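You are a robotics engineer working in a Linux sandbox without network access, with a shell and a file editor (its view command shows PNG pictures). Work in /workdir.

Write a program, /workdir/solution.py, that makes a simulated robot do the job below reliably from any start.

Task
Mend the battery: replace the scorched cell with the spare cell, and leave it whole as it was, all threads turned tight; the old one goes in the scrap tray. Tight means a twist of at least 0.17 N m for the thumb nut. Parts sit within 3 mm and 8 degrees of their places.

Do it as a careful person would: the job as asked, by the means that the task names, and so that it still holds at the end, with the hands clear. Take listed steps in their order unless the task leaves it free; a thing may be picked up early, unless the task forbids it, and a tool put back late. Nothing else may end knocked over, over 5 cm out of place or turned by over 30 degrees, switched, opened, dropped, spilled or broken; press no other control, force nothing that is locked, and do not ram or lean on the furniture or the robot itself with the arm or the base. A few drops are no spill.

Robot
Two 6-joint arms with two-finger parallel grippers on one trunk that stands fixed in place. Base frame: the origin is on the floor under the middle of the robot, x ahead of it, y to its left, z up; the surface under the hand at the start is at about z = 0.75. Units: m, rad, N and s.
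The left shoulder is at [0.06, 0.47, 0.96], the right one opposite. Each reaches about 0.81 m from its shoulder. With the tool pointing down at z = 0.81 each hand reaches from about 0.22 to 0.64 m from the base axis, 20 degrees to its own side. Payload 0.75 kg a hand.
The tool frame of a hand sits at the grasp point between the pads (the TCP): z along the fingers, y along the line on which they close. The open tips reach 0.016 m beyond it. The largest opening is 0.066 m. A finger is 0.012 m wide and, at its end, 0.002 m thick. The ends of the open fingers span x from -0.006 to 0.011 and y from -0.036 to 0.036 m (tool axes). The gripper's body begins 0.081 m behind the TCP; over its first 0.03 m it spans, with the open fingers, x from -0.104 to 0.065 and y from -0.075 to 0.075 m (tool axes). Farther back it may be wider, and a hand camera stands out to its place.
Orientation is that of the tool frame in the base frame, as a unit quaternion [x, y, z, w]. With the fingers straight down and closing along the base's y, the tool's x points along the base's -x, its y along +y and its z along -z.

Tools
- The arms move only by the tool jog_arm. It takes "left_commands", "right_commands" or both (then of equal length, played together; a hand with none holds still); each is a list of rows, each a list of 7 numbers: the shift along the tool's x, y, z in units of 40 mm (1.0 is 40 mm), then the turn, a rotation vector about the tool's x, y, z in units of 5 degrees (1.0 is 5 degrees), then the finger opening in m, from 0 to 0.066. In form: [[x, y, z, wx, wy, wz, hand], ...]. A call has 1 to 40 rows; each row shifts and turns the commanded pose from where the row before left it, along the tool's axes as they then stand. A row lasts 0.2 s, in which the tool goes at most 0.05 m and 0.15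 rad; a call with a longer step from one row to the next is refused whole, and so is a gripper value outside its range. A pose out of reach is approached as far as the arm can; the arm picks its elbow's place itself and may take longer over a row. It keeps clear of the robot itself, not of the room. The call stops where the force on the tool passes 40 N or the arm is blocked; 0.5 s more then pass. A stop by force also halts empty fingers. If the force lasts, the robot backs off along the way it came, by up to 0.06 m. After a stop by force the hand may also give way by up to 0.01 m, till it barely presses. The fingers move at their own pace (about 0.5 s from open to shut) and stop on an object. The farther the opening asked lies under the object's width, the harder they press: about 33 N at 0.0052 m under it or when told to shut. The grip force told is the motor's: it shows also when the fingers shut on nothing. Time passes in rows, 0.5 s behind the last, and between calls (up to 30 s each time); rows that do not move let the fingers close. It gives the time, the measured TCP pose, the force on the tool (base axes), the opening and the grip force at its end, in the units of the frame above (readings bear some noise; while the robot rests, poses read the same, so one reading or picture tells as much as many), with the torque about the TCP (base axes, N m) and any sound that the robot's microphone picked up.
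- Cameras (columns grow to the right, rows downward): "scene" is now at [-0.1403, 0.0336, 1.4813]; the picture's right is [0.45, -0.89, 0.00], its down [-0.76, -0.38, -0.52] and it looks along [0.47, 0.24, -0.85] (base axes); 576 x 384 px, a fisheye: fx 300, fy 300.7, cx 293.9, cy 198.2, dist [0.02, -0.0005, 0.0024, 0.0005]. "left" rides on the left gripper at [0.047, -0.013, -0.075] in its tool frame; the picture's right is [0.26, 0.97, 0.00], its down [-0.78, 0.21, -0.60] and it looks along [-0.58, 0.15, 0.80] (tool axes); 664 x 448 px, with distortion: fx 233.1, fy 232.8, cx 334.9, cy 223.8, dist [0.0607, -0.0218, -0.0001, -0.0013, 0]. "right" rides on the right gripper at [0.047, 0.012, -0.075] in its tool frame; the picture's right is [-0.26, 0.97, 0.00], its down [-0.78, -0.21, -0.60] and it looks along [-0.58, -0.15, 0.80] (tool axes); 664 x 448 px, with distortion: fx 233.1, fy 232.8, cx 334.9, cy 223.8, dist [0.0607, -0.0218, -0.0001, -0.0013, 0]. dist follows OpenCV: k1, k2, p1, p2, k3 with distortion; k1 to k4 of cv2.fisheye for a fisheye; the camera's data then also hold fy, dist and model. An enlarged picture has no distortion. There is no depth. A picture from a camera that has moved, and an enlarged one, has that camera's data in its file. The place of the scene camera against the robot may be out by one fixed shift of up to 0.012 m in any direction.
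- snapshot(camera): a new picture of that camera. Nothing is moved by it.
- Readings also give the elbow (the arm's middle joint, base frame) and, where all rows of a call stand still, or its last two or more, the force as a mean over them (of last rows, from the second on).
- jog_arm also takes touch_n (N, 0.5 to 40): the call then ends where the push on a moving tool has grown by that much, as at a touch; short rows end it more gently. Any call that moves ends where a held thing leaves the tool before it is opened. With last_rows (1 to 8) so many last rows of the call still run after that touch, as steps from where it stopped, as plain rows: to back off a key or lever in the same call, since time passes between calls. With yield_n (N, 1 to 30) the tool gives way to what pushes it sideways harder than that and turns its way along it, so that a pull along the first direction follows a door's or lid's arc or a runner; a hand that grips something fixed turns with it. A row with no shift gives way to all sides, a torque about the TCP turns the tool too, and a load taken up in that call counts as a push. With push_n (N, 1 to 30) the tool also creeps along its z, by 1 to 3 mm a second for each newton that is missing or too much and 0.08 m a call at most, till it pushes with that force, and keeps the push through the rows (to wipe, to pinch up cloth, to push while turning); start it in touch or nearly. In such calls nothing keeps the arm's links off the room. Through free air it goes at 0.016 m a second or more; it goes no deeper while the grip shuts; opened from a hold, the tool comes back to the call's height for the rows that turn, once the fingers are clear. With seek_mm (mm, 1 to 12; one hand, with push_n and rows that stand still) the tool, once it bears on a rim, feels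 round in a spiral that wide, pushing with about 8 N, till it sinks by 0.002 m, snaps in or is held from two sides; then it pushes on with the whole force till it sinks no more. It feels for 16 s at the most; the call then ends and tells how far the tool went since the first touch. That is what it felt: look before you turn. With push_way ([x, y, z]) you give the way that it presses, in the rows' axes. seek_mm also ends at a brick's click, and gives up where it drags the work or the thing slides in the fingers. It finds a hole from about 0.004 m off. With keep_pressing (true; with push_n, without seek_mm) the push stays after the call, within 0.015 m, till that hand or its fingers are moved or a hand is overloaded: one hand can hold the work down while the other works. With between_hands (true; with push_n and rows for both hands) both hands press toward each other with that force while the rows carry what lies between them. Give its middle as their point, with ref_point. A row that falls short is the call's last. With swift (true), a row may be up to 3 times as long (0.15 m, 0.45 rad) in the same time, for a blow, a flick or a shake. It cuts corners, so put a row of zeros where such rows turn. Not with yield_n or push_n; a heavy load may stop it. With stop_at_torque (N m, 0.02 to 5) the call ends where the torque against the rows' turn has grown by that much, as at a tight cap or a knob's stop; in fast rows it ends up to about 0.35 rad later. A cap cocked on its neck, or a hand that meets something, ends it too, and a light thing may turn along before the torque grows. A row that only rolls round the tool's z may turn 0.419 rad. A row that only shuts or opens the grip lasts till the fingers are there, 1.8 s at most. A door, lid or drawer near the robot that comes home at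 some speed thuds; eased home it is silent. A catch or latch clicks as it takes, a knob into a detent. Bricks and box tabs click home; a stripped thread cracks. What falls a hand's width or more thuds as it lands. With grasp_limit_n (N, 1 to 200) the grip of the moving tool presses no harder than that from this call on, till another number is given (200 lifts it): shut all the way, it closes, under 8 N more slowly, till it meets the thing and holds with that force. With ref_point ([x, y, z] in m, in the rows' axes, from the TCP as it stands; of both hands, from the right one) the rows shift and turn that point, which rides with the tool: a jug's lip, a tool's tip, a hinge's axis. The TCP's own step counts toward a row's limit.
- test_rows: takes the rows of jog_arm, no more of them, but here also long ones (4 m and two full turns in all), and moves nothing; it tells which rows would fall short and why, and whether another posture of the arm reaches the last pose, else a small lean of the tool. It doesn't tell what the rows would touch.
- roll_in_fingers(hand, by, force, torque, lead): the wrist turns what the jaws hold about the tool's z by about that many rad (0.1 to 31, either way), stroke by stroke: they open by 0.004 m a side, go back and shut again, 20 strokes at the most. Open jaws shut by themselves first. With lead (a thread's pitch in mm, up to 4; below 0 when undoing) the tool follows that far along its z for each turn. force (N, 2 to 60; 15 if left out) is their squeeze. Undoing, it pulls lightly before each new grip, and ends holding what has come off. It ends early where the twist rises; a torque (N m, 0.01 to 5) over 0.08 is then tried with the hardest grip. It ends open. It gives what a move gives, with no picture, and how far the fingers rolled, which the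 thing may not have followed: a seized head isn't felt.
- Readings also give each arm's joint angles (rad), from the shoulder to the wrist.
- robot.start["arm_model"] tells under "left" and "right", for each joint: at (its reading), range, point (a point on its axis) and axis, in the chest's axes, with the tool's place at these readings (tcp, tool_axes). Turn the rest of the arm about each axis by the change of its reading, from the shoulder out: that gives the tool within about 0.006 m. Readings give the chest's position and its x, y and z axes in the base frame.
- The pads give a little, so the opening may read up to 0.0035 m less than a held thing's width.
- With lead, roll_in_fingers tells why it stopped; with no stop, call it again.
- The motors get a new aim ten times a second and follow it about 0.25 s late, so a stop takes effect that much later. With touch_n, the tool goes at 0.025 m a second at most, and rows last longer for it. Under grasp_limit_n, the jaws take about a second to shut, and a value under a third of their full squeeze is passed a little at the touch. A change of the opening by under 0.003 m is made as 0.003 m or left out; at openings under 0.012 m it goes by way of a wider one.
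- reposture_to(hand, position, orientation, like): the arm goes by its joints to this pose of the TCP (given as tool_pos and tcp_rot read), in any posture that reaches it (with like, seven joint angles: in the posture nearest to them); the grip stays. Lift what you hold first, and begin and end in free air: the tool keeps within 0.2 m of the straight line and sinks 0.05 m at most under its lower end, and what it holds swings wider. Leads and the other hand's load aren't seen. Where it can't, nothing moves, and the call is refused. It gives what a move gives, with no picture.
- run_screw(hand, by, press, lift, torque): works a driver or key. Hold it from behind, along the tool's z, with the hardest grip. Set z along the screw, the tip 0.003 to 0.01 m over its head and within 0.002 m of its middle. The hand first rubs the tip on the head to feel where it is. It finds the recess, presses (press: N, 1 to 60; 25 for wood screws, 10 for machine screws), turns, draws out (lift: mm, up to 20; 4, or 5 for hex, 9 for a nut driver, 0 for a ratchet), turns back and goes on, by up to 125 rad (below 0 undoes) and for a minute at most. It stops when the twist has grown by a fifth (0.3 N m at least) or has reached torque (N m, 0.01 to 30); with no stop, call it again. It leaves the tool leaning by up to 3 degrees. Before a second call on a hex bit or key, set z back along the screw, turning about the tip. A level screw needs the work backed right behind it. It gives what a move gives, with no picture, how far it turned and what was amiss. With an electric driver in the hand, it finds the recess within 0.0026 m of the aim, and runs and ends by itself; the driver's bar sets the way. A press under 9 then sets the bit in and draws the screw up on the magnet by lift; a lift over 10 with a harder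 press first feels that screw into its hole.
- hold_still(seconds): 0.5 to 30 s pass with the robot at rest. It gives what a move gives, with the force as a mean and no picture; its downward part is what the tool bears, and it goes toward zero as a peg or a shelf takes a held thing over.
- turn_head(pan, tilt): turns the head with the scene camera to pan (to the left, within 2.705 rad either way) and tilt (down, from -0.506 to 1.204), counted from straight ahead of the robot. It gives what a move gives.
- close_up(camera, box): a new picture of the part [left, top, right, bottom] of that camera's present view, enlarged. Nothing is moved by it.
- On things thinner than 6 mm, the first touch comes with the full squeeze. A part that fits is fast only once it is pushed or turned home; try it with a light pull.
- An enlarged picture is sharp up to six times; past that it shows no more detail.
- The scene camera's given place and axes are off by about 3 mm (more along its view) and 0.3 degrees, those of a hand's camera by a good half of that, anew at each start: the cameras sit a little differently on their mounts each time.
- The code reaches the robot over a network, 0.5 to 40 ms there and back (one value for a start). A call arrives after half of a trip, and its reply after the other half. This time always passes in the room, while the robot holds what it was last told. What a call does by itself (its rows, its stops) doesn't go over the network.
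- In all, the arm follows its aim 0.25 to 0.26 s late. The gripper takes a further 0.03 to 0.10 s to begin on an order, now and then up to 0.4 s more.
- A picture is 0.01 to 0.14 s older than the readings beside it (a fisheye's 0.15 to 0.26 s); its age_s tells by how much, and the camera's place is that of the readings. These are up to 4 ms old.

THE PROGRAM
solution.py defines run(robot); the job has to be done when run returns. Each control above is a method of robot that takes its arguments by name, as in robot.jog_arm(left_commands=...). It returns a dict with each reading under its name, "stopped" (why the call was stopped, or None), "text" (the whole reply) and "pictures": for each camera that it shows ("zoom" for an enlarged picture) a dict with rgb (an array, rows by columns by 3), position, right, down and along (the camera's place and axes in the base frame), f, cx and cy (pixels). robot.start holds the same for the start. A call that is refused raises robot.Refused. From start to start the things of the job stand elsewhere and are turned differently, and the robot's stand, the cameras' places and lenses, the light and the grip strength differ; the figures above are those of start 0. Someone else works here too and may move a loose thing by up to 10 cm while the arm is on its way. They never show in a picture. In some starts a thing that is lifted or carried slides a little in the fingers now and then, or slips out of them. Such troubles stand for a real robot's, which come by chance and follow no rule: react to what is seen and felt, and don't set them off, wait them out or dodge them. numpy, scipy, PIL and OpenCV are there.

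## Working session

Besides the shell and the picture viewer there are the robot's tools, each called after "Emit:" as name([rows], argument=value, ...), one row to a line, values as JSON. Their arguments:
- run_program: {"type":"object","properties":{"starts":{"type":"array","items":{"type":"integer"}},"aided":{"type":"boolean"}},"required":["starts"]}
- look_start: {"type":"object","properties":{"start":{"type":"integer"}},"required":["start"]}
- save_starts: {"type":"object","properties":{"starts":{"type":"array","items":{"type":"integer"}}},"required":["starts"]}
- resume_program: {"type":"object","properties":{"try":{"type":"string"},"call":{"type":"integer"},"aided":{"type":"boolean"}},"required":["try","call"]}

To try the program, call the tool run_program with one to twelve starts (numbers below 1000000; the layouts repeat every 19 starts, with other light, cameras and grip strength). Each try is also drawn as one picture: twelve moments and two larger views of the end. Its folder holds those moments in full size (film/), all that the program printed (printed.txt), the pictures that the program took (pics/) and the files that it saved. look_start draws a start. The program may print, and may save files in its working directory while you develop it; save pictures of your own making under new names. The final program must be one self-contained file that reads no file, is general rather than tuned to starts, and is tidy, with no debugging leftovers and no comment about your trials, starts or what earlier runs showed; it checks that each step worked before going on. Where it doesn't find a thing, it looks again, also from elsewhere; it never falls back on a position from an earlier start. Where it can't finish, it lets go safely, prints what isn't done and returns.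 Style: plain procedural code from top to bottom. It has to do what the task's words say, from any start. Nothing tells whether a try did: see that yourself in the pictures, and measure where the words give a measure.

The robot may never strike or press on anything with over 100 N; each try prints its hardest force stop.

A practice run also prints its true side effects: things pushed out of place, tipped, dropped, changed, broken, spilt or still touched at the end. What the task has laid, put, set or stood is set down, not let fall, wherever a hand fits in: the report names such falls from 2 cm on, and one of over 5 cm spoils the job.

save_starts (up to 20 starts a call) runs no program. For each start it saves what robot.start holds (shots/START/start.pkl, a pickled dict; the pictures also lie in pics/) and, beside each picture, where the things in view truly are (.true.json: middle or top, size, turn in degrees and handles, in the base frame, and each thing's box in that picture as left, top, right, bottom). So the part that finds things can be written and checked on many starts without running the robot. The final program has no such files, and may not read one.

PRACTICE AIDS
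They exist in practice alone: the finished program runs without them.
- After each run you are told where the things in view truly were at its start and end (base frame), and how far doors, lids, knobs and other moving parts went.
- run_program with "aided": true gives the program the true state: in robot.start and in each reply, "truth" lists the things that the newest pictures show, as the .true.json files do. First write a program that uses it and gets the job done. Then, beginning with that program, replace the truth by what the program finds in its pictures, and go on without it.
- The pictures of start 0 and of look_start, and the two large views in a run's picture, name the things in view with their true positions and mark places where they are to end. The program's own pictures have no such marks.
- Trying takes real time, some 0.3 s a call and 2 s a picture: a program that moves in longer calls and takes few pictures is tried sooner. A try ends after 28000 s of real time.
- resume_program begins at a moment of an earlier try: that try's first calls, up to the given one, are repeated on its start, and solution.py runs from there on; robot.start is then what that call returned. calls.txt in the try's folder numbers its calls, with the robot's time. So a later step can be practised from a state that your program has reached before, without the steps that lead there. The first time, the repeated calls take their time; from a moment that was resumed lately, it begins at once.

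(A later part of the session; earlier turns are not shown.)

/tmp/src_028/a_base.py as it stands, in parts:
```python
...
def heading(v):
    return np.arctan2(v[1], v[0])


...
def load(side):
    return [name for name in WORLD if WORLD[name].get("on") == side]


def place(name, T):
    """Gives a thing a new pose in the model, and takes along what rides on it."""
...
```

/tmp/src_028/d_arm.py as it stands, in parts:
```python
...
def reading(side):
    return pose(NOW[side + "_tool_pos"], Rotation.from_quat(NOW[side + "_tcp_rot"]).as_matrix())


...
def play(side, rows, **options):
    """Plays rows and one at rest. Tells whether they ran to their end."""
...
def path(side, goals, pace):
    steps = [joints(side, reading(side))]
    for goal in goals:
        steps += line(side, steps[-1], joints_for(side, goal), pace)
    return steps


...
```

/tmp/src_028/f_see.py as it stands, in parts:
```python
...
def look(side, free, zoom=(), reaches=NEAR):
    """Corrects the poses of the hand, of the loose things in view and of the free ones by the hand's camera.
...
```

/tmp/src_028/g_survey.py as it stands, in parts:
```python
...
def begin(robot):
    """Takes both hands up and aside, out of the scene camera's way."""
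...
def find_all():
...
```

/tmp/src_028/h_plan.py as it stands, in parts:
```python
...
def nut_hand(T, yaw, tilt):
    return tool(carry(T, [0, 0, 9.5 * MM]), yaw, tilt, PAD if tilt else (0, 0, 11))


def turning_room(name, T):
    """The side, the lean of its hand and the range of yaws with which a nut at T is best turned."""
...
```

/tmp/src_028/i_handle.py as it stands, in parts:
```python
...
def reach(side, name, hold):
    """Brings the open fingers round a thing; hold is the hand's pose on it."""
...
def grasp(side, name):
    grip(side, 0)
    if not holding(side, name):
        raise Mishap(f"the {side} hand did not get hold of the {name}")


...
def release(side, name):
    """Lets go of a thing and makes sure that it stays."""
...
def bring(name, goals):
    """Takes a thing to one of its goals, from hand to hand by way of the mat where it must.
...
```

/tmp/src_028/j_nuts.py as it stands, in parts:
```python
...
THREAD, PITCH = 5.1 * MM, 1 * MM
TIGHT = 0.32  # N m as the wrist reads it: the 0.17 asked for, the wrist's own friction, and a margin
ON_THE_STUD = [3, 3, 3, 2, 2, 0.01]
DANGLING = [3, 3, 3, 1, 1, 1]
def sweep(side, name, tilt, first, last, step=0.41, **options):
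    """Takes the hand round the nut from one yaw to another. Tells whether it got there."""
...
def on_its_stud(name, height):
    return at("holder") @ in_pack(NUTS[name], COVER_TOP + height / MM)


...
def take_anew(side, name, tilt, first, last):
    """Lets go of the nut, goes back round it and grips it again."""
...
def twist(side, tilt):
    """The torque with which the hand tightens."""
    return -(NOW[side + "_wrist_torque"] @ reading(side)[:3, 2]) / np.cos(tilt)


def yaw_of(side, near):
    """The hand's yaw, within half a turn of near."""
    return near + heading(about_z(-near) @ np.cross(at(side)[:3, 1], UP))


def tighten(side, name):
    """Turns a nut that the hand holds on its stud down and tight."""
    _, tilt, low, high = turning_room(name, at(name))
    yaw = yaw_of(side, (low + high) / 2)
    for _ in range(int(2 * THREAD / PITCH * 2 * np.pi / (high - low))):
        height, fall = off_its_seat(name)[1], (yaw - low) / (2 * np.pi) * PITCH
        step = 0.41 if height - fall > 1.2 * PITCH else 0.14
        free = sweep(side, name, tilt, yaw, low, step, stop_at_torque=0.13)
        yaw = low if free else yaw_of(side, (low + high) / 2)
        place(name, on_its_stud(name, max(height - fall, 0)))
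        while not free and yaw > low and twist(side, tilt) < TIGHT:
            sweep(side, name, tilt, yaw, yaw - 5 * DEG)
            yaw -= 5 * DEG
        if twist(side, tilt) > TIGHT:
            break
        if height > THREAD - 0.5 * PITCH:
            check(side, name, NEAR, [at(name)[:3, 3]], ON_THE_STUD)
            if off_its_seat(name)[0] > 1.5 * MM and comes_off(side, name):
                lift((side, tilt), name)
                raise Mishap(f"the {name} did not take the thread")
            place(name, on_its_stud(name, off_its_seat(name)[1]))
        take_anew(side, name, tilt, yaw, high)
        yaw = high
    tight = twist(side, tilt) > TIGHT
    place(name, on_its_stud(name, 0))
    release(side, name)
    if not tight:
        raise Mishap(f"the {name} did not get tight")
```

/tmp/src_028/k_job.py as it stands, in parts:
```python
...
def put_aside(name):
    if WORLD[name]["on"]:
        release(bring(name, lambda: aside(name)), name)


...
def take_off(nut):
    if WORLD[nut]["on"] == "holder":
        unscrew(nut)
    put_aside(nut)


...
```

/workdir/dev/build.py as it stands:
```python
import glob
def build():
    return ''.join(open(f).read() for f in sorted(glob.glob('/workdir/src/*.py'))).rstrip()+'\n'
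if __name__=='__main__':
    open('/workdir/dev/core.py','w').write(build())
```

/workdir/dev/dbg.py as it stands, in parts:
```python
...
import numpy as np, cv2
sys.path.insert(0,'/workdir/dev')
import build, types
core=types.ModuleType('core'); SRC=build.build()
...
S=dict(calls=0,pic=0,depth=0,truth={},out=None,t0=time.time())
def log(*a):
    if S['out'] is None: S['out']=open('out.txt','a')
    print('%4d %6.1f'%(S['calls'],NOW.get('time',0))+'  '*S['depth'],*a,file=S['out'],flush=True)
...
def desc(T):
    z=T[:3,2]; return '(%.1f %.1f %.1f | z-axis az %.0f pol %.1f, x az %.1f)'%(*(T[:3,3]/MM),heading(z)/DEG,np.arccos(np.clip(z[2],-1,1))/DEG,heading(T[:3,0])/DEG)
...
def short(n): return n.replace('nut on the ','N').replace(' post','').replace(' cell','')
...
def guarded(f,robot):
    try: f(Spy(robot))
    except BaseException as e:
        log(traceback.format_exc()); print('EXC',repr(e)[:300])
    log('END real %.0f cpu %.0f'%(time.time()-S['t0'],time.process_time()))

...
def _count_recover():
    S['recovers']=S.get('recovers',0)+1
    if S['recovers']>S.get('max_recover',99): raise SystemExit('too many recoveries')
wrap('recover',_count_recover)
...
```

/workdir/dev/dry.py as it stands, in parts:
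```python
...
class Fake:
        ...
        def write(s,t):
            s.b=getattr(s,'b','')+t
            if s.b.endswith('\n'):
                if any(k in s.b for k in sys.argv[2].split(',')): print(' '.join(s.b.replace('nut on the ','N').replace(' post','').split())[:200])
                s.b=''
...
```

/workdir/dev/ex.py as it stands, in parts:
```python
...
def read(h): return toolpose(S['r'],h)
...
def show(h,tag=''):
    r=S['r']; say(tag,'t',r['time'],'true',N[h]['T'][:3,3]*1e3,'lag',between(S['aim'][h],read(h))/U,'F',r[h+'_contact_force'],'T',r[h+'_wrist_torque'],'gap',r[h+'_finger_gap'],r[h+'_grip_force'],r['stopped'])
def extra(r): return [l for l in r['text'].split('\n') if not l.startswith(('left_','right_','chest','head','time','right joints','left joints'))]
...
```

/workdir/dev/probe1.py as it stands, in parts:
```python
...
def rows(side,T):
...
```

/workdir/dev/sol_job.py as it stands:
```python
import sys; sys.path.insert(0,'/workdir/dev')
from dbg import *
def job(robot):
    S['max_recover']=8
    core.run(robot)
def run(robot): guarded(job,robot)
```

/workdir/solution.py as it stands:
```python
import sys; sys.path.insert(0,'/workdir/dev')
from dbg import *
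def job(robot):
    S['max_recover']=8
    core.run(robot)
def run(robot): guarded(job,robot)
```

```bash
cd /workdir && cat > dev/sol_break.py <<'E'
import sys; sys.path.insert(0,'/workdir/dev')
from dbg import *
def job(robot):
    core.begin(robot); core.find_all()
    for nut,N in zip(NUTS,(10,30)):
        side,tilt,low,high=core.turning_room(nut,at(nut))
        core.reach(side,nut,inv(at(nut))@core.nut_hand(at(nut),high,tilt)); core.grasp(side,nut)
        log('GRIP',NOW[side+'_grip_force'],tilt/DEG,low/DEG,high/DEG)
        yaw=high
        for k in range(N):
            if yaw-5*DEG<low: core.take_anew(side,nut,tilt,yaw,high); yaw=high; log('TW anew')
            core.sweep(side,nut,tilt,yaw,yaw-5*DEG); yaw-=5*DEG; t1=core.twist(side,tilt); m=[]
            for j in range(2):
                core.play(side,[np.zeros(6)]*5); m.append(core.twist(side,tilt))
            if k==0: log('TEXT',NOW['text'][:900].replace('\n',' / '))
            if k%5==4: core.look(side,{nut:[.01]*6},[],CLOSE)
            log('TW',short(nut),k+1,'hand %.1f'%((high-core.yaw_of(side,yaw))/DEG),'%.2f mean %.2f %.2f'%(t1,*m),'pack %.1f'%(heading(at('holder')[:3,0])/DEG))
        core.release(side,nut)
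def run(robot): guarded(job,robot)
E
cp dev/sol_break.py solution.py
```

```text
(no output)
```

Emit:
run_program(starts=[74,44])

```text
start 74: the program ran to its end; ended at 234 s after 172 calls; force stops 0; side effects: none; picture: runs/030_start74/film.png
truly, at the start (base frame, m): spare cell middle [0.39, 0.052, 0.782], turned -13.0 degrees; contact board middle [0.5, -0.11, 0.842], turned -90.0 degrees; pack cover middle [0.5, -0.11, 0.837], turned -90.0 degrees; thumb nut middle [0.5, -0.022, 0.848], turned -90.0 degrees; thumb nut middle [0.5, -0.198, 0.848], turned -90.0 degrees; scrap top [0.476, 0.214, 0.754], turned -79.0 degrees; battery pack leaflet middle [0.484, -0.579, 0.883], turned -91.0 degrees; scrap tray middle [0.476, 0.214, 0.764], turned -79.0 degrees; cleaning cloth middle [0.45, -0.918, 0.753], its own corners [[0.342, -0.827, 0.756], [0.357, -1.025, 0.754], [0.556, -1.009, 0.753], [0.541, -0.81, 0.753]], 100% lying open; repair board middle [0.48, -0.08, 0.76], turned -90.0 degrees; battery pack holder middle [0.5, -0.11, 0.801], turned -90.0 degrees; barrel power plug middle [0.67, 0.047, 0.761], turned -124.0 degrees
truly, at the end (base frame, m): lithium cell middle [0.504, -0.049, 0.798], turned -89.0 degrees; lithium cell middle [0.505, -0.086, 0.798], turned -89.0 degrees; spare cell middle [0.39, 0.052, 0.782], turned -13.0 degrees; lithium cell middle [0.507, -0.162, 0.798], turned -89.0 degrees; contact board middle [0.505, -0.105, 0.842], turned -89.0 degrees; pack cover middle [0.505, -0.105, 0.837], turned -89.0 degrees; thumb nut middle [0.503, -0.017, 0.848], turned -128.0 degrees; thumb nut middle [0.507, -0.193, 0.848], turned -134.0 degrees; scorched cell middle [0.506, -0.124, 0.798], turned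 -89.0 degrees; scrap top [0.476, 0.214, 0.754], turned -79.0 degrees; battery pack holder middle [0.505, -0.105, 0.801], turned -89.0 degrees; repair board middle [0.482, -0.077, 0.76], turned -90.0 degrees; table tennis ball middle [0.737, -0.18, 0.816], turned -90.0 degrees; small plastic cup middle [0.737, -0.18, 0.774], turned -90.0 degrees; yellow link wire middle [0.731, -0.094, 0.755]; white return wire middle [0.738, -0.072, 0.754]

start 44: the program ran to its end; ended at 228 s after 168 calls; force stops 0; side effects: none; picture: runs/030_start44/film.png
truly, at the start (base frame, m): spare cell middle [0.419, -0.296, 0.782], turned -159.0 degrees; contact board middle [0.35, -0.16, 0.842], turned -90.0 degrees; pack cover middle [0.35, -0.16, 0.837], turned -90.0 degrees; thumb nut middle [0.35, -0.072, 0.848], turned -90.0 degrees; thumb nut middle [0.35, -0.248, 0.848], turned -90.0 degrees; scrap top [0.331, 0.215, 0.754], turned -77.0 degrees; repair board middle [0.33, -0.13, 0.76], turned -90.0 degrees; battery pack holder middle [0.35, -0.16, 0.801], turned -90.0 degrees; barrel power plug middle [0.52, -0.003, 0.761], turned -124.0 degrees; barrel power jack middle [0.546, -0.021, 0.76], turned -124.0 degrees; taped wire joint middle [0.541, -0.054, 0.755], turned -104.0 degrees; scrap tray middle [0.331, 0.215, 0.764], turned -77.0 degrees; red spare wire middle [0.58, -0.016, 0.759]; orange extension wire middle [0.584, -0.017, 0.76]; brown extension wire middle [0.585, -0.019, 0.76]; motor power cord middle [0.513, 0.192, 0.758]
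truly, at the end (base frame, m): lithium cell middle [0.353, -0.096, 0.798], turned -90.0 degrees; lithium cell middle [0.352, -0.134, 0.798], turned -90.0 degrees; spare cell middle [0.419, -0.296, 0.782], turned -159.0 degrees; lithium cell middle [0.352, -0.21, 0.798], turned -90.0 degrees; contact board middle [0.352, -0.153, 0.842], turned -90.0 degrees; pack cover middle [0.352, -0.153, 0.837], turned -90.0 degrees; thumb nut middle [0.353, -0.065, 0.848], turned -125.0 degrees; thumb nut middle [0.352, -0.241, 0.848], turned -134.0 degrees; scorched cell middle [0.352, -0.172, 0.798], turned -90.0 degrees; scrap top [0.331, 0.215, 0.754], turned -77.0 degrees; battery pack holder middle [0.352, -0.153, 0.801], turned -90.0 degrees; repair board middle [0.332, -0.126, 0.76], turned -90.0 degrees; table tennis ball middle [0.587, -0.23, 0.816], turned -90.0 degrees; small plastic cup middle [0.587, -0.23, 0.774], turned -90.0 degrees; yellow link wire middle [0.581, -0.144, 0.755]; white return wire middle [0.588, -0.123, 0.754]
truly, parts that move: bench power switch turns from -10 (shut) to 10 (open) degrees: 10 at the start, 10 to 10 on the way, 10 at the end
```

```bash
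cd /workdir && cp dev/sol_job.py solution.py; for r in runs/030_*; do grep -h -E 'GRIP|SOUND' $r/out.txt | sed 's/  */ /g'; grep -h ' TW ' $r/out.txt | awk '{ if($4=="anew") printf "ANEW "; else printf "%s:%s/%s/%s/%s[%s] ", $5,$7,$8,$10,$11,$13} END{print ""}'; done; grep -h TEXT runs/030_start44/out.txt | head -1 | cut -c1-900
```

```text
 21 34.2 GRIP 33.1 0.0 -108.03213041668828 215.9678695833117
 68 93.0 GRIP 33.8 0.0 -34.574383993809455 199.42561600619052
1:4.5/0.15/0.11/0.07[0.3] 2:9.5/0.15/0.06/0.07[0.3] 3:14.6/0.17/0.09/0.07[0.3] 4:19.5/0.29/0.18/0.11[0.3] 5:24.4/0.27/0.14/0.17[0.4] 6:29.6/0.37/0.22/0.12[0.4] 7:34.4/0.38/0.23/0.18[0.4] 8:39.3/0.33/0.21/0.15[0.4] 9:44.4/0.27/0.19/0.15[0.4] 10:49.1/0.23/0.15/0.16[0.5] 1:5.1/0.02/-0.01/-0.02[0.6] 2:10.0/0.11/0.01/0.06[0.6] 3:14.9/0.12/0.08/0.06[0.6] 4:19.8/0.20/0.12/0.07[0.6] 5:24.6/0.26/0.14/0.08[0.5] 6:29.7/0.29/0.16/0.14[0.5] 7:34.6/0.30/0.19/0.14[0.5] 8:39.4/0.37/0.19/0.15[0.5] 9:44.3/0.38/0.25/0.17[0.5] 10:49.0/0.45/0.27/0.23[-0.1] 11:54.1/0.43/0.29/0.22[-0.1] 12:59.0/0.43/0.30/0.26[-0.1] 13:64.7/0.23/0.22/0.16[-0.1] 14:69.3/0.31/0.25/0.24[-0.1] 15:74.0/0.33/0.29/0.27[-0.1] 16:79.1/0.43/0.33/0.27[-0.1] 17:84.8/0.17/0.14/0.15[-0.1] 18:89.7/0.17/0.22/0.18[-0.1] 19:94.4/0.50/0.37/0.29[-0.1] 20:100.2/0.19/0.13/0.10[-0.4] 21:105.1/0.24/0.15/0.12[-0.4] 22:109.8/0.32/0.23/0.20[-0.4] 23:115.6/0.05/0.05/0.04[-0.4] 24:120.5/0.17/0.10/0.05[-0.4] 25:125.0/-0.05/-0.06/-0.04[1.2] 26:129.1/0.06/0.05/0.08[1.2] 27:134.7/0.05/0.06/0.03[1.2] 28:139.6/-0.02/-0.06/-0.02[1.2] 29:144.6/0.04/0.05/0.08[1.2] 30:150.1/-0.03/-0.01/-0.02[0.5] 
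 25 37.0 GRIP 33.0 -29.999999999999996 -7.964476233962388 100.0355237660376
 72 98.5 GRIP 32.9 0.0 -39.88766052553765 194.11233947446235
1:4.9/0.05/-0.07/-0.05[-0.1] 2:9.7/0.11/-0.06/-0.02[-0.1] 3:15.1/0.05/0.02/-0.03[-0.1] 4:19.9/0.05/-0.07/-0.05[-0.1] 5:25.3/0.17/-0.00/-0.02[-0.4] 6:29.7/0.17/0.09/0.05[-0.4] 7:34.3/0.26/0.21/0.15[-0.4] 8:39.0/0.41/0.35/0.20[-0.4] 9:44.1/0.35/0.26/0.19[-0.4] 10:49.1/0.32/0.22/0.26[-0.4] 1:4.4/0.10/0.08/0.05[-0.3] 2:9.2/0.15/0.06/0.08[-0.3] 3:14.0/0.17/0.09/0.09[-0.3] 4:19.2/0.22/0.13/0.09[-0.3] 5:24.0/0.30/0.18/0.14[-0.2] 6:28.9/0.39/0.18/0.18[-0.2] 7:33.8/0.40/0.22/0.17[-0.2] 8:38.6/0.43/0.20/0.17[-0.2] 9:43.7/0.43/0.24/0.16[-0.2] 10:48.8/0.42/0.28/0.18[-0.7] 11:53.9/0.20/0.15/0.18[-0.7] 12:59.4/0.26/0.16/0.13[-0.7] 13:64.2/0.31/0.19/0.15[-0.7] 14:69.4/0.17/0.16/0.14[-0.7] 15:73.8/0.59/0.32/0.29[-0.6] 16:79.5/0.19/0.11/0.12[-0.6] 17:84.4/0.23/0.15/0.12[-0.6] 18:89.3/0.18/0.18/0.11[-0.6] 19:94.6/0.17/0.07/0.08[-0.6] 20:99.7/0.17/0.15/0.06[-0.3] 21:104.6/0.19/0.18/0.08[-0.3] 22:110.2/0.07/-0.05/-0.03[-0.3] 23:114.9/0.07/0.03/0.02[-0.3] 24:119.6/-0.00/0.02/0.02[-0.3] 25:124.7/0.04/0.08/0.05[1.8] 26:129.6/0.05/0.04/0.01[1.8] 27:134.7/0.02/0.05/0.01[1.8] 28:139.6/0.08/0.03/0.02[1.8] 29:144.8/0.02/0.02/-0.01[1.8] 30:149.9/0.05/0.06/0.05[0.9] 
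  24   38.5 TEXT time: 38.5 / left_tool_pos: [0.258, 0.3369, 1.0928] / left_tcp_rot: [0.321, 0.947, 0.007, -0.009] / left_contact_force: [2.1, -0.9, 0.5] / left_mean force: [2.32, -1.9, 0.33] / left_wrist_torque: [-0.04, 0.0, 0.03] / left_finger_gap: 0.0659 / left_grip_force: 0.1 / left_joint angles: [0.597, -0.379, 0.0, 1.843, -0.007, 1.698, -0.059] / left_elbow: [0.014, 0.5011, 1.261] / right_tool_pos: [0.349, -0.0722, 0.8615] / right_tcp_rot: [0.96, 0.281, 0.0, -0.003] / right_contact_force: [2.3, 3.6, 0.5] / right_mean force: [2.36, 3.8, -0.02] / right_wrist_torque: [-0.17, 0.04, 0.07] / right_finger_gap: 0.0237 / right_grip_force: 32.9 / right_joint angles: [0.941, 0.583, 0.0, 1.388, 0.005, 1.168, -2.773] / right_elbow: [0.187, -0.297, 1.1781] / right joints allow a turn about the tool's z of: [5.76, -0.175] / chest position: [0.0, -0.0002, 0.9601] / chest axes: [[1.0, 0.0, 0.0], [0
```

```bash
cd /workdir && python - <<'E'
p='src/j_nuts.py'; s=open(p).read()
s=s.replace('''TIGHT = 0.32  # N m as the wrist reads it: the 0.17 asked for, the wrist's own friction, and a margin
''','''TIGHT = 0.3  # N m as the wrist reads it: the 0.17 asked for, the wrist's own friction, and a margin
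NOTCH, FIRM_NOTCHES = 5 * DEG, 6  # that reading is rough, so the hand goes on till its fingers slip round the nut
''')
s=s.replace('''    yaw = yaw_of(side, (low + high) / 2)
    for _ in range(int(2''','''    yaw, firm = yaw_of(side, (low + high) / 2), 0
    for _ in range(int(2''')
s=s.replace('''        while not free and yaw > low and twist(side, tilt) < TIGHT:
            sweep(side, name, tilt, yaw, yaw - 5 * DEG)
            yaw -= 5 * DEG
        if twist(side, tilt) > TIGHT:
            break
''','''        while not free and yaw > low and firm < FIRM_NOTCHES:
            sweep(side, name, tilt, yaw, yaw - NOTCH)
            yaw -= NOTCH
            if firm or twist(side, tilt) > TIGHT:
                firm += 1
        if firm == FIRM_NOTCHES:
            break
''')
s=s.replace('''    tight = twist(side, tilt) > TIGHT
    place(name, on_its_stud(name, 0))
    release(side, name)
    if not tight:
''','''    place(name, on_its_stud(name, 0))
    release(side, name)
    if firm < FIRM_NOTCHES:
''')
open(p,'w').write(s)
E
cat > dev/sol_break.py <<'E'
import sys; sys.path.insert(0,'/workdir/dev')
from dbg import *
def job(robot):
    core.begin(robot); core.find_all()
    for nut in NUTS:
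        side,tilt,low,high=core.turning_room(nut,at(nut))
        core.reach(side,nut,inv(at(nut))@core.nut_hand(at(nut),low,tilt)); core.grasp(side,nut)
        y=low+np.random.default_rng(int(NOW['time']*100)).uniform(0.2,1)*(high-low)
        core.sweep(side,nut,tilt,low,y); core.take_anew(side,nut,tilt,y,low); core.sweep(side,nut,tilt,low,high)
        core.tighten(side,nut)
        log('GRIP',NOW[side+'_grip_force'])
def run(robot): guarded(job,robot)
E
cp dev/sol_break.py solution.py
```

```text
(no output)
```

Emit:
run_program(starts=[74,36,56,29,40,43,64,17])

```text
start 74: the program ran to its end; ended at 171 s after 107 calls; force stops 0; side effects: none; picture: runs/031_start74/film.png
truly, at the start (base frame, m): spare cell middle [0.39, 0.052, 0.782], turned -13.0 degrees; contact board middle [0.5, -0.11, 0.842], turned -90.0 degrees; pack cover middle [0.5, -0.11, 0.837], turned -90.0 degrees; thumb nut middle [0.5, -0.022, 0.848], turned -90.0 degrees; thumb nut middle [0.5, -0.198, 0.848], turned -90.0 degrees; scrap top [0.476, 0.214, 0.754], turned -79.0 degrees; battery pack leaflet middle [0.484, -0.579, 0.883], turned -91.0 degrees; scrap tray middle [0.476, 0.214, 0.764], turned -79.0 degrees; cleaning cloth middle [0.45, -0.918, 0.753], its own corners [[0.342, -0.827, 0.756], [0.357, -1.025, 0.754], [0.556, -1.009, 0.753], [0.541, -0.81, 0.753]], 100% lying open; repair board middle [0.48, -0.08, 0.76], turned -90.0 degrees; battery pack holder middle [0.5, -0.11, 0.801], turned -90.0 degrees; barrel power plug middle [0.67, 0.047, 0.761], turned -124.0 degrees
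truly, at the end (base frame, m): lithium cell middle [0.502, -0.051, 0.798], turned -91.0 degrees; lithium cell middle [0.501, -0.089, 0.798], turned -91.0 degrees; spare cell middle [0.39, 0.052, 0.782], turned -13.0 degrees; lithium cell middle [0.499, -0.165, 0.798], turned -91.0 degrees; contact board middle [0.501, -0.108, 0.842], turned -91.0 degrees; pack cover middle [0.501, -0.108, 0.837], turned -91.0 degrees; thumb nut middle [0.502, -0.02, 0.848], turned -128.0 degrees; thumb nut middle [0.499, -0.196, 0.848], turned -124.0 degrees; scorched cell middle [0.5, -0.127, 0.798], turned -91.0 degrees; scrap top [0.476, 0.214, 0.754], turned -79.0 degrees; battery pack holder middle [0.501, -0.108, 0.801], turned -91.0 degrees; repair board middle [0.48, -0.08, 0.76], turned -90.0 degrees; table tennis ball middle [0.737, -0.18, 0.816], turned -90.0 degrees; small plastic cup middle [0.737, -0.18, 0.774], turned -90.0 degrees; yellow link wire middle [0.731, -0.094, 0.755]; white return wire middle [0.738, -0.072, 0.754]

start 36: the program ran to its end; ended at 148 s after 103 calls; force stops 0; side effects: none; picture: runs/031_start36/film.png
truly, at the start (base frame, m): lithium cell middle [0.5, -0.053, 0.798], turned -90.0 degrees; lithium cell middle [0.5, -0.091, 0.798], turned -90.0 degrees; spare cell middle [0.39, 0.052, 0.782], turned -13.0 degrees; lithium cell middle [0.5, -0.167, 0.798], turned -90.0 degrees; contact board middle [0.5, -0.11, 0.842], turned -90.0 degrees; pack cover middle [0.5, -0.11, 0.837], turned -90.0 degrees; thumb nut middle [0.5, -0.022, 0.848], turned -90.0 degrees; thumb nut middle [0.5, -0.198, 0.848], turned -90.0 degrees; scorched cell middle [0.5, -0.129, 0.798], turned -90.0 degrees; scrap top [0.476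, 0.214, 0.754], turned -79.0 degrees; scrap tray middle [0.476, 0.214, 0.764], turned -79.0 degrees; repair board middle [0.48, -0.08, 0.76], turned -90.0 degrees; motor power cord middle [0.663, 0.242, 0.758]; battery pack holder middle [0.5, -0.11, 0.801], turned -90.0 degrees; barrel power plug middle [0.67, 0.047, 0.761], turned -124.0 degrees; barrel power jack middle [0.696, 0.029, 0.76], turned -124.0 degrees
truly, at the end (base frame, m): lithium cell middle [0.498, -0.053, 0.798], turned -90.0 degrees; lithium cell middle [0.499, -0.091, 0.798], turned -90.0 degrees; spare cell middle [0.39, 0.052, 0.782], turned -13.0 degrees; contact board middle [0.499, -0.11, 0.842], turned -90.0 degrees; pack cover middle [0.499, -0.11, 0.837], turned -90.0 degrees; thumb nut middle [0.498, -0.022, 0.848], turned -127.0 degrees; thumb nut middle [0.499, -0.198, 0.848], turned -130.0 degrees; scorched cell middle [0.499, -0.129, 0.798], turned -90.0 degrees; scrap top [0.476, 0.214, 0.754], turned -79.0 degrees; battery pack holder middle [0.499, -0.11, 0.801], turned -90.0 degrees; repair board middle [0.481, -0.08, 0.76], turned -90.0 degrees; table tennis ball middle [0.737, -0.18, 0.816], turned -90.0 degrees; small plastic cup middle [0.737, -0.18, 0.774], turned -90.0 degrees; yellow link wire middle [0.731, -0.094, 0.755]; white return wire middle [0.738, -0.073, 0.754]; taped wire joint middle [0.691, -0.004, 0.755], turned -104.0 degrees

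start 56: the program ran to its end; ended at 177 s after 110 calls; force stops 0; side effects: none; picture: runs/031_start56/film.png
truly, at the start (base frame, m): lithium cell middle [0.45, -0.053, 0.798], turned -90.0 degrees; lithium cell middle [0.45, -0.091, 0.798], turned -90.0 degrees; spare cell middle [0.389, 0.035, 0.788], turned 174.0 degrees; lithium cell middle [0.45, -0.167, 0.798], turned -90.0 degrees; contact board middle [0.45, -0.11, 0.842], turned -90.0 degrees; pack cover middle [0.45, -0.11, 0.837], turned -90.0 degrees; thumb nut middle [0.45, -0.022, 0.848], turned -90.0 degrees; thumb nut middle [0.45, -0.198, 0.848], turned -90.0 degrees; scorched cell middle [0.45, -0.129, 0.798], turned -90.0 degrees; scrap top [0.453, 0.252, 0.754], turned -86.0 degrees; battery pack holder middle [0.45, -0.11, 0.801], turned -90.0 degrees; scrap tray middle [0.453, 0.252, 0.764], turned -86.0 degrees; repair board middle [0.43, -0.08, 0.76], turned -90.0 degrees; barrel power plug middle [0.62, 0.047, 0.761], turned -124.0 degrees; motor power cord middle [0.613, 0.242, 0.758]; barrel power jack middle [0.646, 0.029, 0.76], turned -124.0 degrees
truly, at the end (base frame, m): lithium cell middle [0.447, -0.052, 0.798], turned -89.0 degrees; lithium cell middle [0.448, -0.09, 0.798], turned -89.0 degrees; spare cell middle [0.39, 0.036, 0.788], turned 174.0 degrees; contact board middle [0.448, -0.109, 0.842], turned -89.0 degrees; pack cover middle [0.448, -0.109, 0.837], turned -89.0 degrees; thumb nut middle [0.447, -0.021, 0.848], turned -130.0 degrees; thumb nut middle [0.449, -0.197, 0.848], turned -123.0 degrees; scorched cell middle [0.448, -0.128, 0.798], turned -89.0 degrees; scrap top [0.453, 0.252, 0.754], turned -86.0 degrees; battery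 pack holder middle [0.448, -0.109, 0.801], turned -89.0 degrees; repair board middle [0.43, -0.079, 0.76], turned -90.0 degrees; table tennis ball middle [0.687, -0.18, 0.816], turned -90.0 degrees; small plastic cup middle [0.687, -0.18, 0.774], turned -90.0 degrees; yellow link wire middle [0.681, -0.094, 0.755]; white return wire middle [0.688, -0.072, 0.754]; barrel power jack middle [0.646, 0.029, 0.76], turned -124.0 degrees

start 29: the program ran to its end; ended at 168 s after 96 calls; force stops 0; side effects: none; picture: runs/031_start29/film.png
truly, at the start (base frame, m): lithium cell middle [0.45, -0.053, 0.798], turned -90.0 degrees; lithium cell middle [0.45, -0.091, 0.798], turned -90.0 degrees; spare cell middle [0.464, 0.154, 0.759], turned 180.0 degrees; lithium cell middle [0.45, -0.167, 0.798], turned -90.0 degrees; contact board middle [0.45, -0.11, 0.842], turned -90.0 degrees; pack cover middle [0.45, -0.11, 0.837], turned -90.0 degrees; thumb nut middle [0.45, -0.022, 0.848], turned -90.0 degrees; thumb nut middle [0.45, -0.198, 0.848], turned -90.0 degrees; scorched cell middle [0.45, -0.129, 0.798], turned -90.0 degrees; scrap top [0.403, 0.262, 0.754], turned -96.0 degrees; scrap tray middle [0.403, 0.262, 0.764], turned -96.0 degrees; repair board middle [0.43, -0.08, 0.76], turned -90.0 degrees; battery pack holder middle [0.45, -0.11, 0.801], turned -90.0 degrees; barrel power plug middle [0.62, 0.047, 0.761], turned -124.0 degrees; motor power cord middle [0.613, 0.242, 0.758]; barrel power jack middle [0.646, 0.029, 0.76], turned -124.0 degrees
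truly, at the end (base frame, m): lithium cell middle [0.448, -0.052, 0.798], turned -89.0 degrees; lithium cell middle [0.448, -0.09, 0.798], turned -89.0 degrees; spare cell middle [0.464, 0.154, 0.759], turned 180.0 degrees; lithium cell middle [0.45, -0.166, 0.798], turned -89.0 degrees; contact board middle [0.449, -0.109, 0.842], turned -89.0 degrees; pack cover middle [0.449, -0.109, 0.837], turned -89.0 degrees; thumb nut middle [0.447, -0.021, 0.848], turned -128.0 degrees; thumb nut middle [0.45, -0.197, 0.848], turned -127.0 degrees; scorched cell middle [0.449, -0.128, 0.798], turned -89.0 degrees; scrap top [0.403, 0.262, 0.754], turned -96.0 degrees; battery pack holder middle [0.449, -0.109, 0.801], turned -89.0 degrees; repair board middle [0.431, -0.079, 0.76], turned -90.0 degrees; table tennis ball middle [0.687, -0.18, 0.816], turned -90.0 degrees; small plastic cup middle [0.687, -0.18, 0.774], turned -90.0 degrees; yellow link wire middle [0.681, -0.094, 0.755]; taped wire joint middle [0.641, -0.004, 0.755], turned -104.0 degrees

start 40: the program ran to its end; ended at 185 s after 109 calls; force stops 0; side effects: none; picture: runs/031_start40/film.png
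truly, at the start (base frame, m): lithium cell middle [0.45, -0.041, 0.798], turned -90.0 degrees; spare cell middle [0.452, 0.113, 0.788], turned 121.0 degrees; lithium cell middle [0.45, -0.117, 0.798], turned -90.0 degrees; contact board middle [0.45, -0.06, 0.842], turned -90.0 degrees; pack cover middle [0.45, -0.06, 0.837], turned -90.0 degrees; thumb nut middle [0.45, 0.028, 0.848], turned -90.0 degrees; thumb nut middle [0.45, -0.148, 0.848], turned -90.0 degrees; scorched cell middle [0.45, -0.079, 0.798], turned -90.0 degrees; scrap top [0.375, 0.27, 0.754], turned -96.0 degrees; scrap tray middle [0.375, 0.27, 0.764], turned -96.0 degrees; battery pack leaflet middle [0.429, -0.467, 0.883], turned -96.0 degrees; repair board middle [0.43, -0.03, 0.76], turned -90.0 degrees; cleaning cloth middle [0.4, -0.868, 0.753], its own corners [[0.292, -0.777, 0.756], [0.307, -0.975, 0.754], [0.506, -0.959, 0.753], [0.491, -0.76, 0.753]], 100% lying open; battery pack holder middle [0.45, -0.06, 0.801], turned -90.0 degrees; bench scale tare button middle [0.574, -0.715, 0.769], slid to -0.0 (shut 0.0, open 0.002); barrel power plug middle [0.62, 0.097, 0.761], turned -124.0 degrees
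truly, at the end (base frame, m): spare cell middle [0.452, 0.113, 0.788], turned 121.0 degrees; contact board middle [0.449, -0.06, 0.842], turned -90.0 degrees; pack cover middle [0.449, -0.06, 0.837], turned -90.0 degrees; thumb nut middle [0.448, 0.028, 0.848], turned -129.0 degrees; thumb nut middle [0.449, -0.148, 0.848], turned -128.0 degrees; scrap top [0.375, 0.27, 0.754], turned -96.0 degrees; battery pack holder middle [0.449, -0.06, 0.801], turned -90.0 degrees; repair board middle [0.43, -0.03, 0.76], turned -90.0 degrees; table tennis ball middle [0.687, -0.13, 0.816], turned -90.0 degrees; small plastic cup middle [0.687, -0.13, 0.774], turned -90.0 degrees; yellow link wire middle [0.681, -0.044, 0.755]; white return wire middle [0.688, -0.022, 0.754]; taped wire joint middle [0.641, 0.046, 0.755], turned -104.0 degrees; battery pack leaflet middle [0.429, -0.467, 0.883], turned -96.0 degrees; barrel power plug middle [0.62, 0.097, 0.761], turned -124.0 degrees; barrel power jack middle [0.646, 0.079, 0.76], turned -124.0 degrees
truly, parts that move: bench scale tare button slides from 0 (shut) to 2 (open) mm: -0 at the start, -0 to -0 on the way, -0 at the end

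start 43: the program ran to its end; ended at 162 s after 100 calls; force stops 0; side effects: none; picture: runs/031_start43/film.png
truly, at the start (base frame, m): lithium cell middle [0.45, -0.003, 0.798], turned -90.0 degrees; lithium cell middle [0.45, -0.041, 0.798], turned -90.0 degrees; spare cell middle [0.462, 0.115, 0.788], turned -81.0 degrees; lithium cell middle [0.45, -0.117, 0.798], turned -90.0 degrees; contact board middle [0.45, -0.06, 0.842], turned -90.0 degrees; pack cover middle [0.45, -0.06, 0.837], turned -90.0 degrees; thumb nut middle [0.45, 0.028, 0.848], turned -90.0 degrees; thumb nut middle [0.45, -0.148, 0.848], turned -90.0 degrees; scorched cell middle [0.45, -0.079, 0.798], turned -90.0 degrees; scrap top [0.397, 0.284, 0.754], turned -99.0 degrees; scrap tray middle [0.397, 0.284, 0.764], turned -99.0 degrees; battery pack holder middle [0.45, -0.06, 0.801], turned -90.0 degrees; repair board middle [0.43, -0.03, 0.76], turned -90.0 degrees; barrel power plug middle [0.62, 0.097, 0.761], turned -124.0 degrees; motor power cord middle [0.613, 0.292, 0.758]; barrel power jack middle [0.646, 0.079, 0.76], turned -124.0 degrees
truly, at the end (base frame, m): spare cell middle [0.462, 0.115, 0.788], turned -81.0 degrees; contact board middle [0.448, -0.059, 0.842], turned -90.0 degrees; pack cover middle [0.448, -0.059, 0.837], turned -90.0 degrees; thumb nut middle [0.448, 0.029, 0.848], turned -129.0 degrees; thumb nut middle [0.448, -0.147, 0.848], turned -130.0 degrees; scrap top [0.397, 0.284, 0.754], turned -99.0 degrees; battery pack holder middle [0.448, -0.059, 0.801], turned -90.0 degrees; repair board middle [0.43, -0.03, 0.76], turned -90.0 degrees; table tennis ball middle [0.687, -0.13, 0.816], turned -90.0 degrees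; small plastic cup middle [0.687, -0.13, 0.774], turned -90.0 degrees; yellow link wire middle [0.681, -0.044, 0.755]; white return wire middle [0.688, -0.023, 0.754]; taped wire joint middle [0.641, 0.046, 0.755], turned -104.0 degrees; spare wire connector middle [0.643, 0.061, 0.753], turned -149.0 degrees; battery pack leaflet middle [0.435, -0.468, 0.883], turned -87.0 degrees; barrel power plug middle [0.62, 0.097, 0.761], turned -124.0 degrees

start 64: the program ran to its end; ended at 152 s after 102 calls; force stops 0; side effects: none; picture: runs/031_start64/film.png
truly, at the start (base frame, m): lithium cell middle [0.45, 0.047, 0.798], turned -90.0 degrees; lithium cell middle [0.45, 0.009, 0.798], turned -90.0 degrees; spare cell middle [0.549, 0.19, 0.761], turned -93.0 degrees; lithium cell middle [0.45, -0.067, 0.798], turned -90.0 degrees; contact board middle [0.45, -0.01, 0.842], turned -90.0 degrees; pack cover middle [0.45, -0.01, 0.837], turned -90.0 degrees; thumb nut middle [0.45, 0.078, 0.848], turned -90.0 degrees; thumb nut middle [0.45, -0.098, 0.848], turned -90.0 degrees; scorched cell middle [0.45, -0.029, 0.798], turned -90.0 degrees; scrap top [0.391, 0.352, 0.754], turned -121.0 degrees; scrap tray middle [0.391, 0.352, 0.764], turned -121.0 degrees; battery pack holder middle [0.45, -0.01, 0.801], turned -90.0 degrees; repair board middle [0.43, 0.02, 0.76], turned -90.0 degrees; motor power cord middle [0.613, 0.342, 0.758]; barrel power plug middle [0.62, 0.147, 0.761], turned -124.0 degrees; barrel power jack middle [0.646, 0.129, 0.76], turned -124.0 degrees
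truly, at the end (base frame, m): spare cell middle [0.549, 0.19, 0.761], turned -93.0 degrees; contact board middle [0.449, -0.01, 0.842], turned -90.0 degrees; pack cover middle [0.449, -0.01, 0.837], turned -90.0 degrees; thumb nut middle [0.45, 0.078, 0.848], turned -130.0 degrees; thumb nut middle [0.449, -0.098, 0.848], turned -121.0 degrees; scrap top [0.391, 0.352, 0.754], turned -121.0 degrees; battery pack holder middle [0.449, -0.01, 0.801], turned -90.0 degrees; repair board middle [0.43, 0.02, 0.76], turned -90.0 degrees; table tennis ball middle [0.687, -0.08, 0.816], turned -90.0 degrees; small plastic cup middle [0.687, -0.08, 0.774], turned -90.0 degrees; yellow link wire middle [0.681, 0.006, 0.755]; white return wire middle [0.688, 0.027, 0.754]; taped wire joint middle [0.641, 0.096, 0.755], turned -104.0 degrees; spare wire connector middle [0.643, 0.111, 0.753], turned -149.0 degrees; barrel power plug middle [0.62, 0.147, 0.761], turned -124.0 degrees; barrel power jack middle [0.646, 0.129, 0.76], turned -124.0 degrees

start 17: the program ran to its end; ended at 168 s after 101 calls; force stops 0; side effects: none; picture: runs/031_start17/film.png
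truly, at the start (base frame, m): spare cell middle [0.39, 0.052, 0.782], turned -13.0 degrees; contact board middle [0.5, -0.11, 0.842], turned -90.0 degrees; pack cover middle [0.5, -0.11, 0.837], turned -90.0 degrees; thumb nut middle [0.5, -0.022, 0.848], turned -90.0 degrees; thumb nut middle [0.5, -0.198, 0.848], turned -90.0 degrees; scrap top [0.476, 0.214, 0.754], turned -79.0 degrees; battery pack leaflet middle [0.484, -0.579, 0.883], turned -91.0 degrees; scrap tray middle [0.476, 0.214, 0.764], turned -79.0 degrees; cleaning cloth middle [0.45, -0.918, 0.753], its own corners [[0.342, -0.827, 0.756], [0.357, -1.025, 0.754], [0.556, -1.009, 0.753], [0.541, -0.81, 0.753]], 100% lying open; repair board middle [0.48, -0.08, 0.76], turned -90.0 degrees; battery pack holder middle [0.5, -0.11, 0.801], turned -90.0 degrees; barrel power plug middle [0.67, 0.047, 0.761], turned -124.0 degrees; motor power cord middle [0.663, 0.242, 0.758]
truly, at the end (base frame, m): lithium cell middle [0.501, -0.052, 0.798], turned -90.0 degrees; lithium cell middle [0.501, -0.09, 0.798], turned -90.0 degrees; spare cell middle [0.39, 0.052, 0.782], turned -13.0 degrees; contact board middle [0.501, -0.109, 0.842], turned -90.0 degrees; pack cover middle [0.501, -0.109, 0.837], turned -90.0 degrees; thumb nut middle [0.501, -0.021, 0.848], turned -129.0 degrees; thumb nut middle [0.5, -0.197, 0.848], turned -131.0 degrees; scorched cell middle [0.501, -0.128, 0.798], turned -90.0 degrees; scrap top [0.476, 0.214, 0.754], turned -79.0 degrees; battery pack holder middle [0.501, -0.109, 0.801], turned -90.0 degrees; repair board middle [0.48, -0.08, 0.76], turned -90.0 degrees; table tennis ball middle [0.737, -0.18, 0.816], turned -90.0 degrees; small plastic cup middle [0.737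, -0.18, 0.774], turned -90.0 degrees; yellow link wire middle [0.731, -0.094, 0.755]; white return wire middle [0.738, -0.072, 0.754]; taped wire joint middle [0.691, -0.004, 0.755], turned -104.0 degrees
```

```bash
cd /workdir && sed -i 's/NOTCH, FIRM_NOTCHES = 5 \* DEG, 6 /NOTCH, FIRM_NOTCHES = 5 * DEG, 7 /' src/j_nuts.py && cp dev/sol_job.py solution.py && ls runs/028_start53 | head -40 | tr '\n' ' '; python - <<'E'
import sys,glob,pickle,numpy as np
sys.path.insert(0,'/workdir/dev')
R={}
for p in sorted(glob.glob('/workdir/runs/0[23]*/cp_found.pkl')):
    W=pickle.load(open(p,'rb'))['world']; n=int(p.split('start')[1].split('/')[0])
    m=W['mat']['T'][:2,3]
    R.setdefault(n%19,{})[n]=np.round(np.r_[W['spare cell']['T'][:2,3]-m,W['tray']['T'][:2,3]-m,W['holder']['T'][:2,3]-m]*1000).astype(int)
for k in sorted(R):
    a=np.array(list(R[k].values())); print(k,list(R[k]),np.ptp(a,axis=0))
E
```

```text
calls.txt core_used.py cp_find_scorched.pkl cp_found.pkl cp_keep_room_for_the_lid.pkl cp_put_in_board.pkl cp_put_in_spare.pkl cp_put_on_Nblack.pkl cp_put_on_Nred.pkl cp_scrap_the_old_cell.pkl cp_take_hands_clear.pkl cp_take_off_Nblack.pkl cp_take_off_Nred.pkl cp_take_off_the_lid.pkl film film.png out.txt ov pics printed.txt solution.py 0 [38] [0 0 0 0 0 0]
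1 [39] [0 0 0 0 0 0]
2 [21, 59, 40] [1 1 1 1 1 0]
3 [41] [0 0 0 0 0 0]
4 [42] [0 0 0 0 0 0]
5 [24, 62, 43] [1 1 1 0 0 0]
6 [25, 44] [1 1 1 1 1 1]
7 [26, 45, 64] [3 9 3 1 1 1]
8 [27, 65, 46] [1 2 2 1 2 0]
9 [28, 47] [1 0 3 0 0 0]
10 [48, 29] [2 1 1 1 2 0]
11 [49] [0 0 0 0 0 0]
12 [31, 50] [2 1 2 1 0 0]
13 [32, 70] [1 0 1 0 1 1]
14 [71] [0 0 0 0 0 0]
15 [34, 53] [0 0 1 1 1 0]
16 [73] [0 0 0 0 0 0]
17 [55, 74, 36, 17] [2 1 3 0 1 1]
18 [37, 75, 56] [2 1 4 0 1 0]
```

```bash
cd /workdir && cat > dev/sol_trouble.py <<'E'
import sys; sys.path.insert(0,'/workdir/dev')
from dbg import *
import json
N=int(os.getcwd().split('start')[-1].split('_')[0]); RUN=int(os.getcwd().split('/')[-1][:3]); rng=np.random.default_rng(N+1000*RUN)
MODE=json.load(open('/workdir/dev/modes.json'))[str(N)]
D=dict(arm=None,dropped=set(),step=0)
_play,_lift,_persist=core.play,core.lift,core.persist
def lift(way,name):
    kind=WORLD[name]['kind']; D['arm']=None
    if kind in MODE['kinds'] and D['step'] not in D['dropped']:
        in_pack=np.linalg.norm((at(name)-at('holder'))[:2,3])<0.1 and at(name)[2,3]>0.793 
        if rng.random()<MODE.get('p',1): D['arm']=('lift' if in_pack and rng.random()<0.6 else 'carry',name)
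    D['in_lift']=True
    try: return _lift(way,name)
    finally: D['in_lift']=False
def play(side,rows,**k):
    a=D['arm']
    if a and a[1] in load(side) and len(rows)>=4 and (a[0]=='lift')==bool(D.get('in_lift')):
        n=len(rows)-int(rng.random()<0.5) if a[0]=='lift' else int(rng.integers(1,len(rows)+1))
        _play(side,rows[:n],**k); log('DROP',a,n,'of',len(rows),desc(at(a[1])))
        D['arm']=None; D['dropped'].add(D['step'])
        ARMS[side]['gap']=WIDTH[WORLD[a[1]]['kind']]+0.008; _play(side,[]); ARMS[side]['gap']=0; _play(side,[np.zeros(6)]*3)
        ARMS[side]['aim']=reading(side); NOW['stopped']='dropped'
        return False
    return _play(side,rows,**k)
def persist(step,args):
    D['step']+=1; return _persist(step,args)
core.play,core.lift,core.persist=play,lift,persist
def on_and_off(nut):
    side=core.bring(nut,lambda:[('holder',core.on_its_stud(nut,THREAD),0)])
    core.lift((side,core.turning_room(nut,at(nut))[1]),nut); core.put_aside(nut)
def again(nut):
    if WORLD[nut]['on']=='holder' or D['step'] in D['dropped']: core.take_off(nut)
    else: on_and_off(nut)
def job(robot):
    S['max_recover']=14
    if MODE.get('loop'):
        nut=list(NUTS)[MODE['loop']-1]
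        core.STEPS[:]=[core.STEPS[0],('off',core.take_off,[nut])]+[('again',again,[nut])]*7
    core.run(robot)
def run(robot): guarded(job,robot)
E
python - <<'E'
import json
M={}
for n,l in zip((76,77,79,80,87,90),(1,2,1,2,1,2)): M[n]=dict(kinds=['nut'],loop=l)
for n in (95,96,98,103,106,109): M[n]=dict(kinds=['cell','lid'])
json.dump(M,open('/workdir/dev/modes.json','w')); print({n:n%19 for n in M})
E
cp dev/sol_trouble.py solution.py
```

```text
{76: 0, 77: 1, 79: 3, 80: 4, 87: 11, 90: 14, 95: 0, 96: 1, 98: 3, 103: 8, 106: 11, 109: 14}
```

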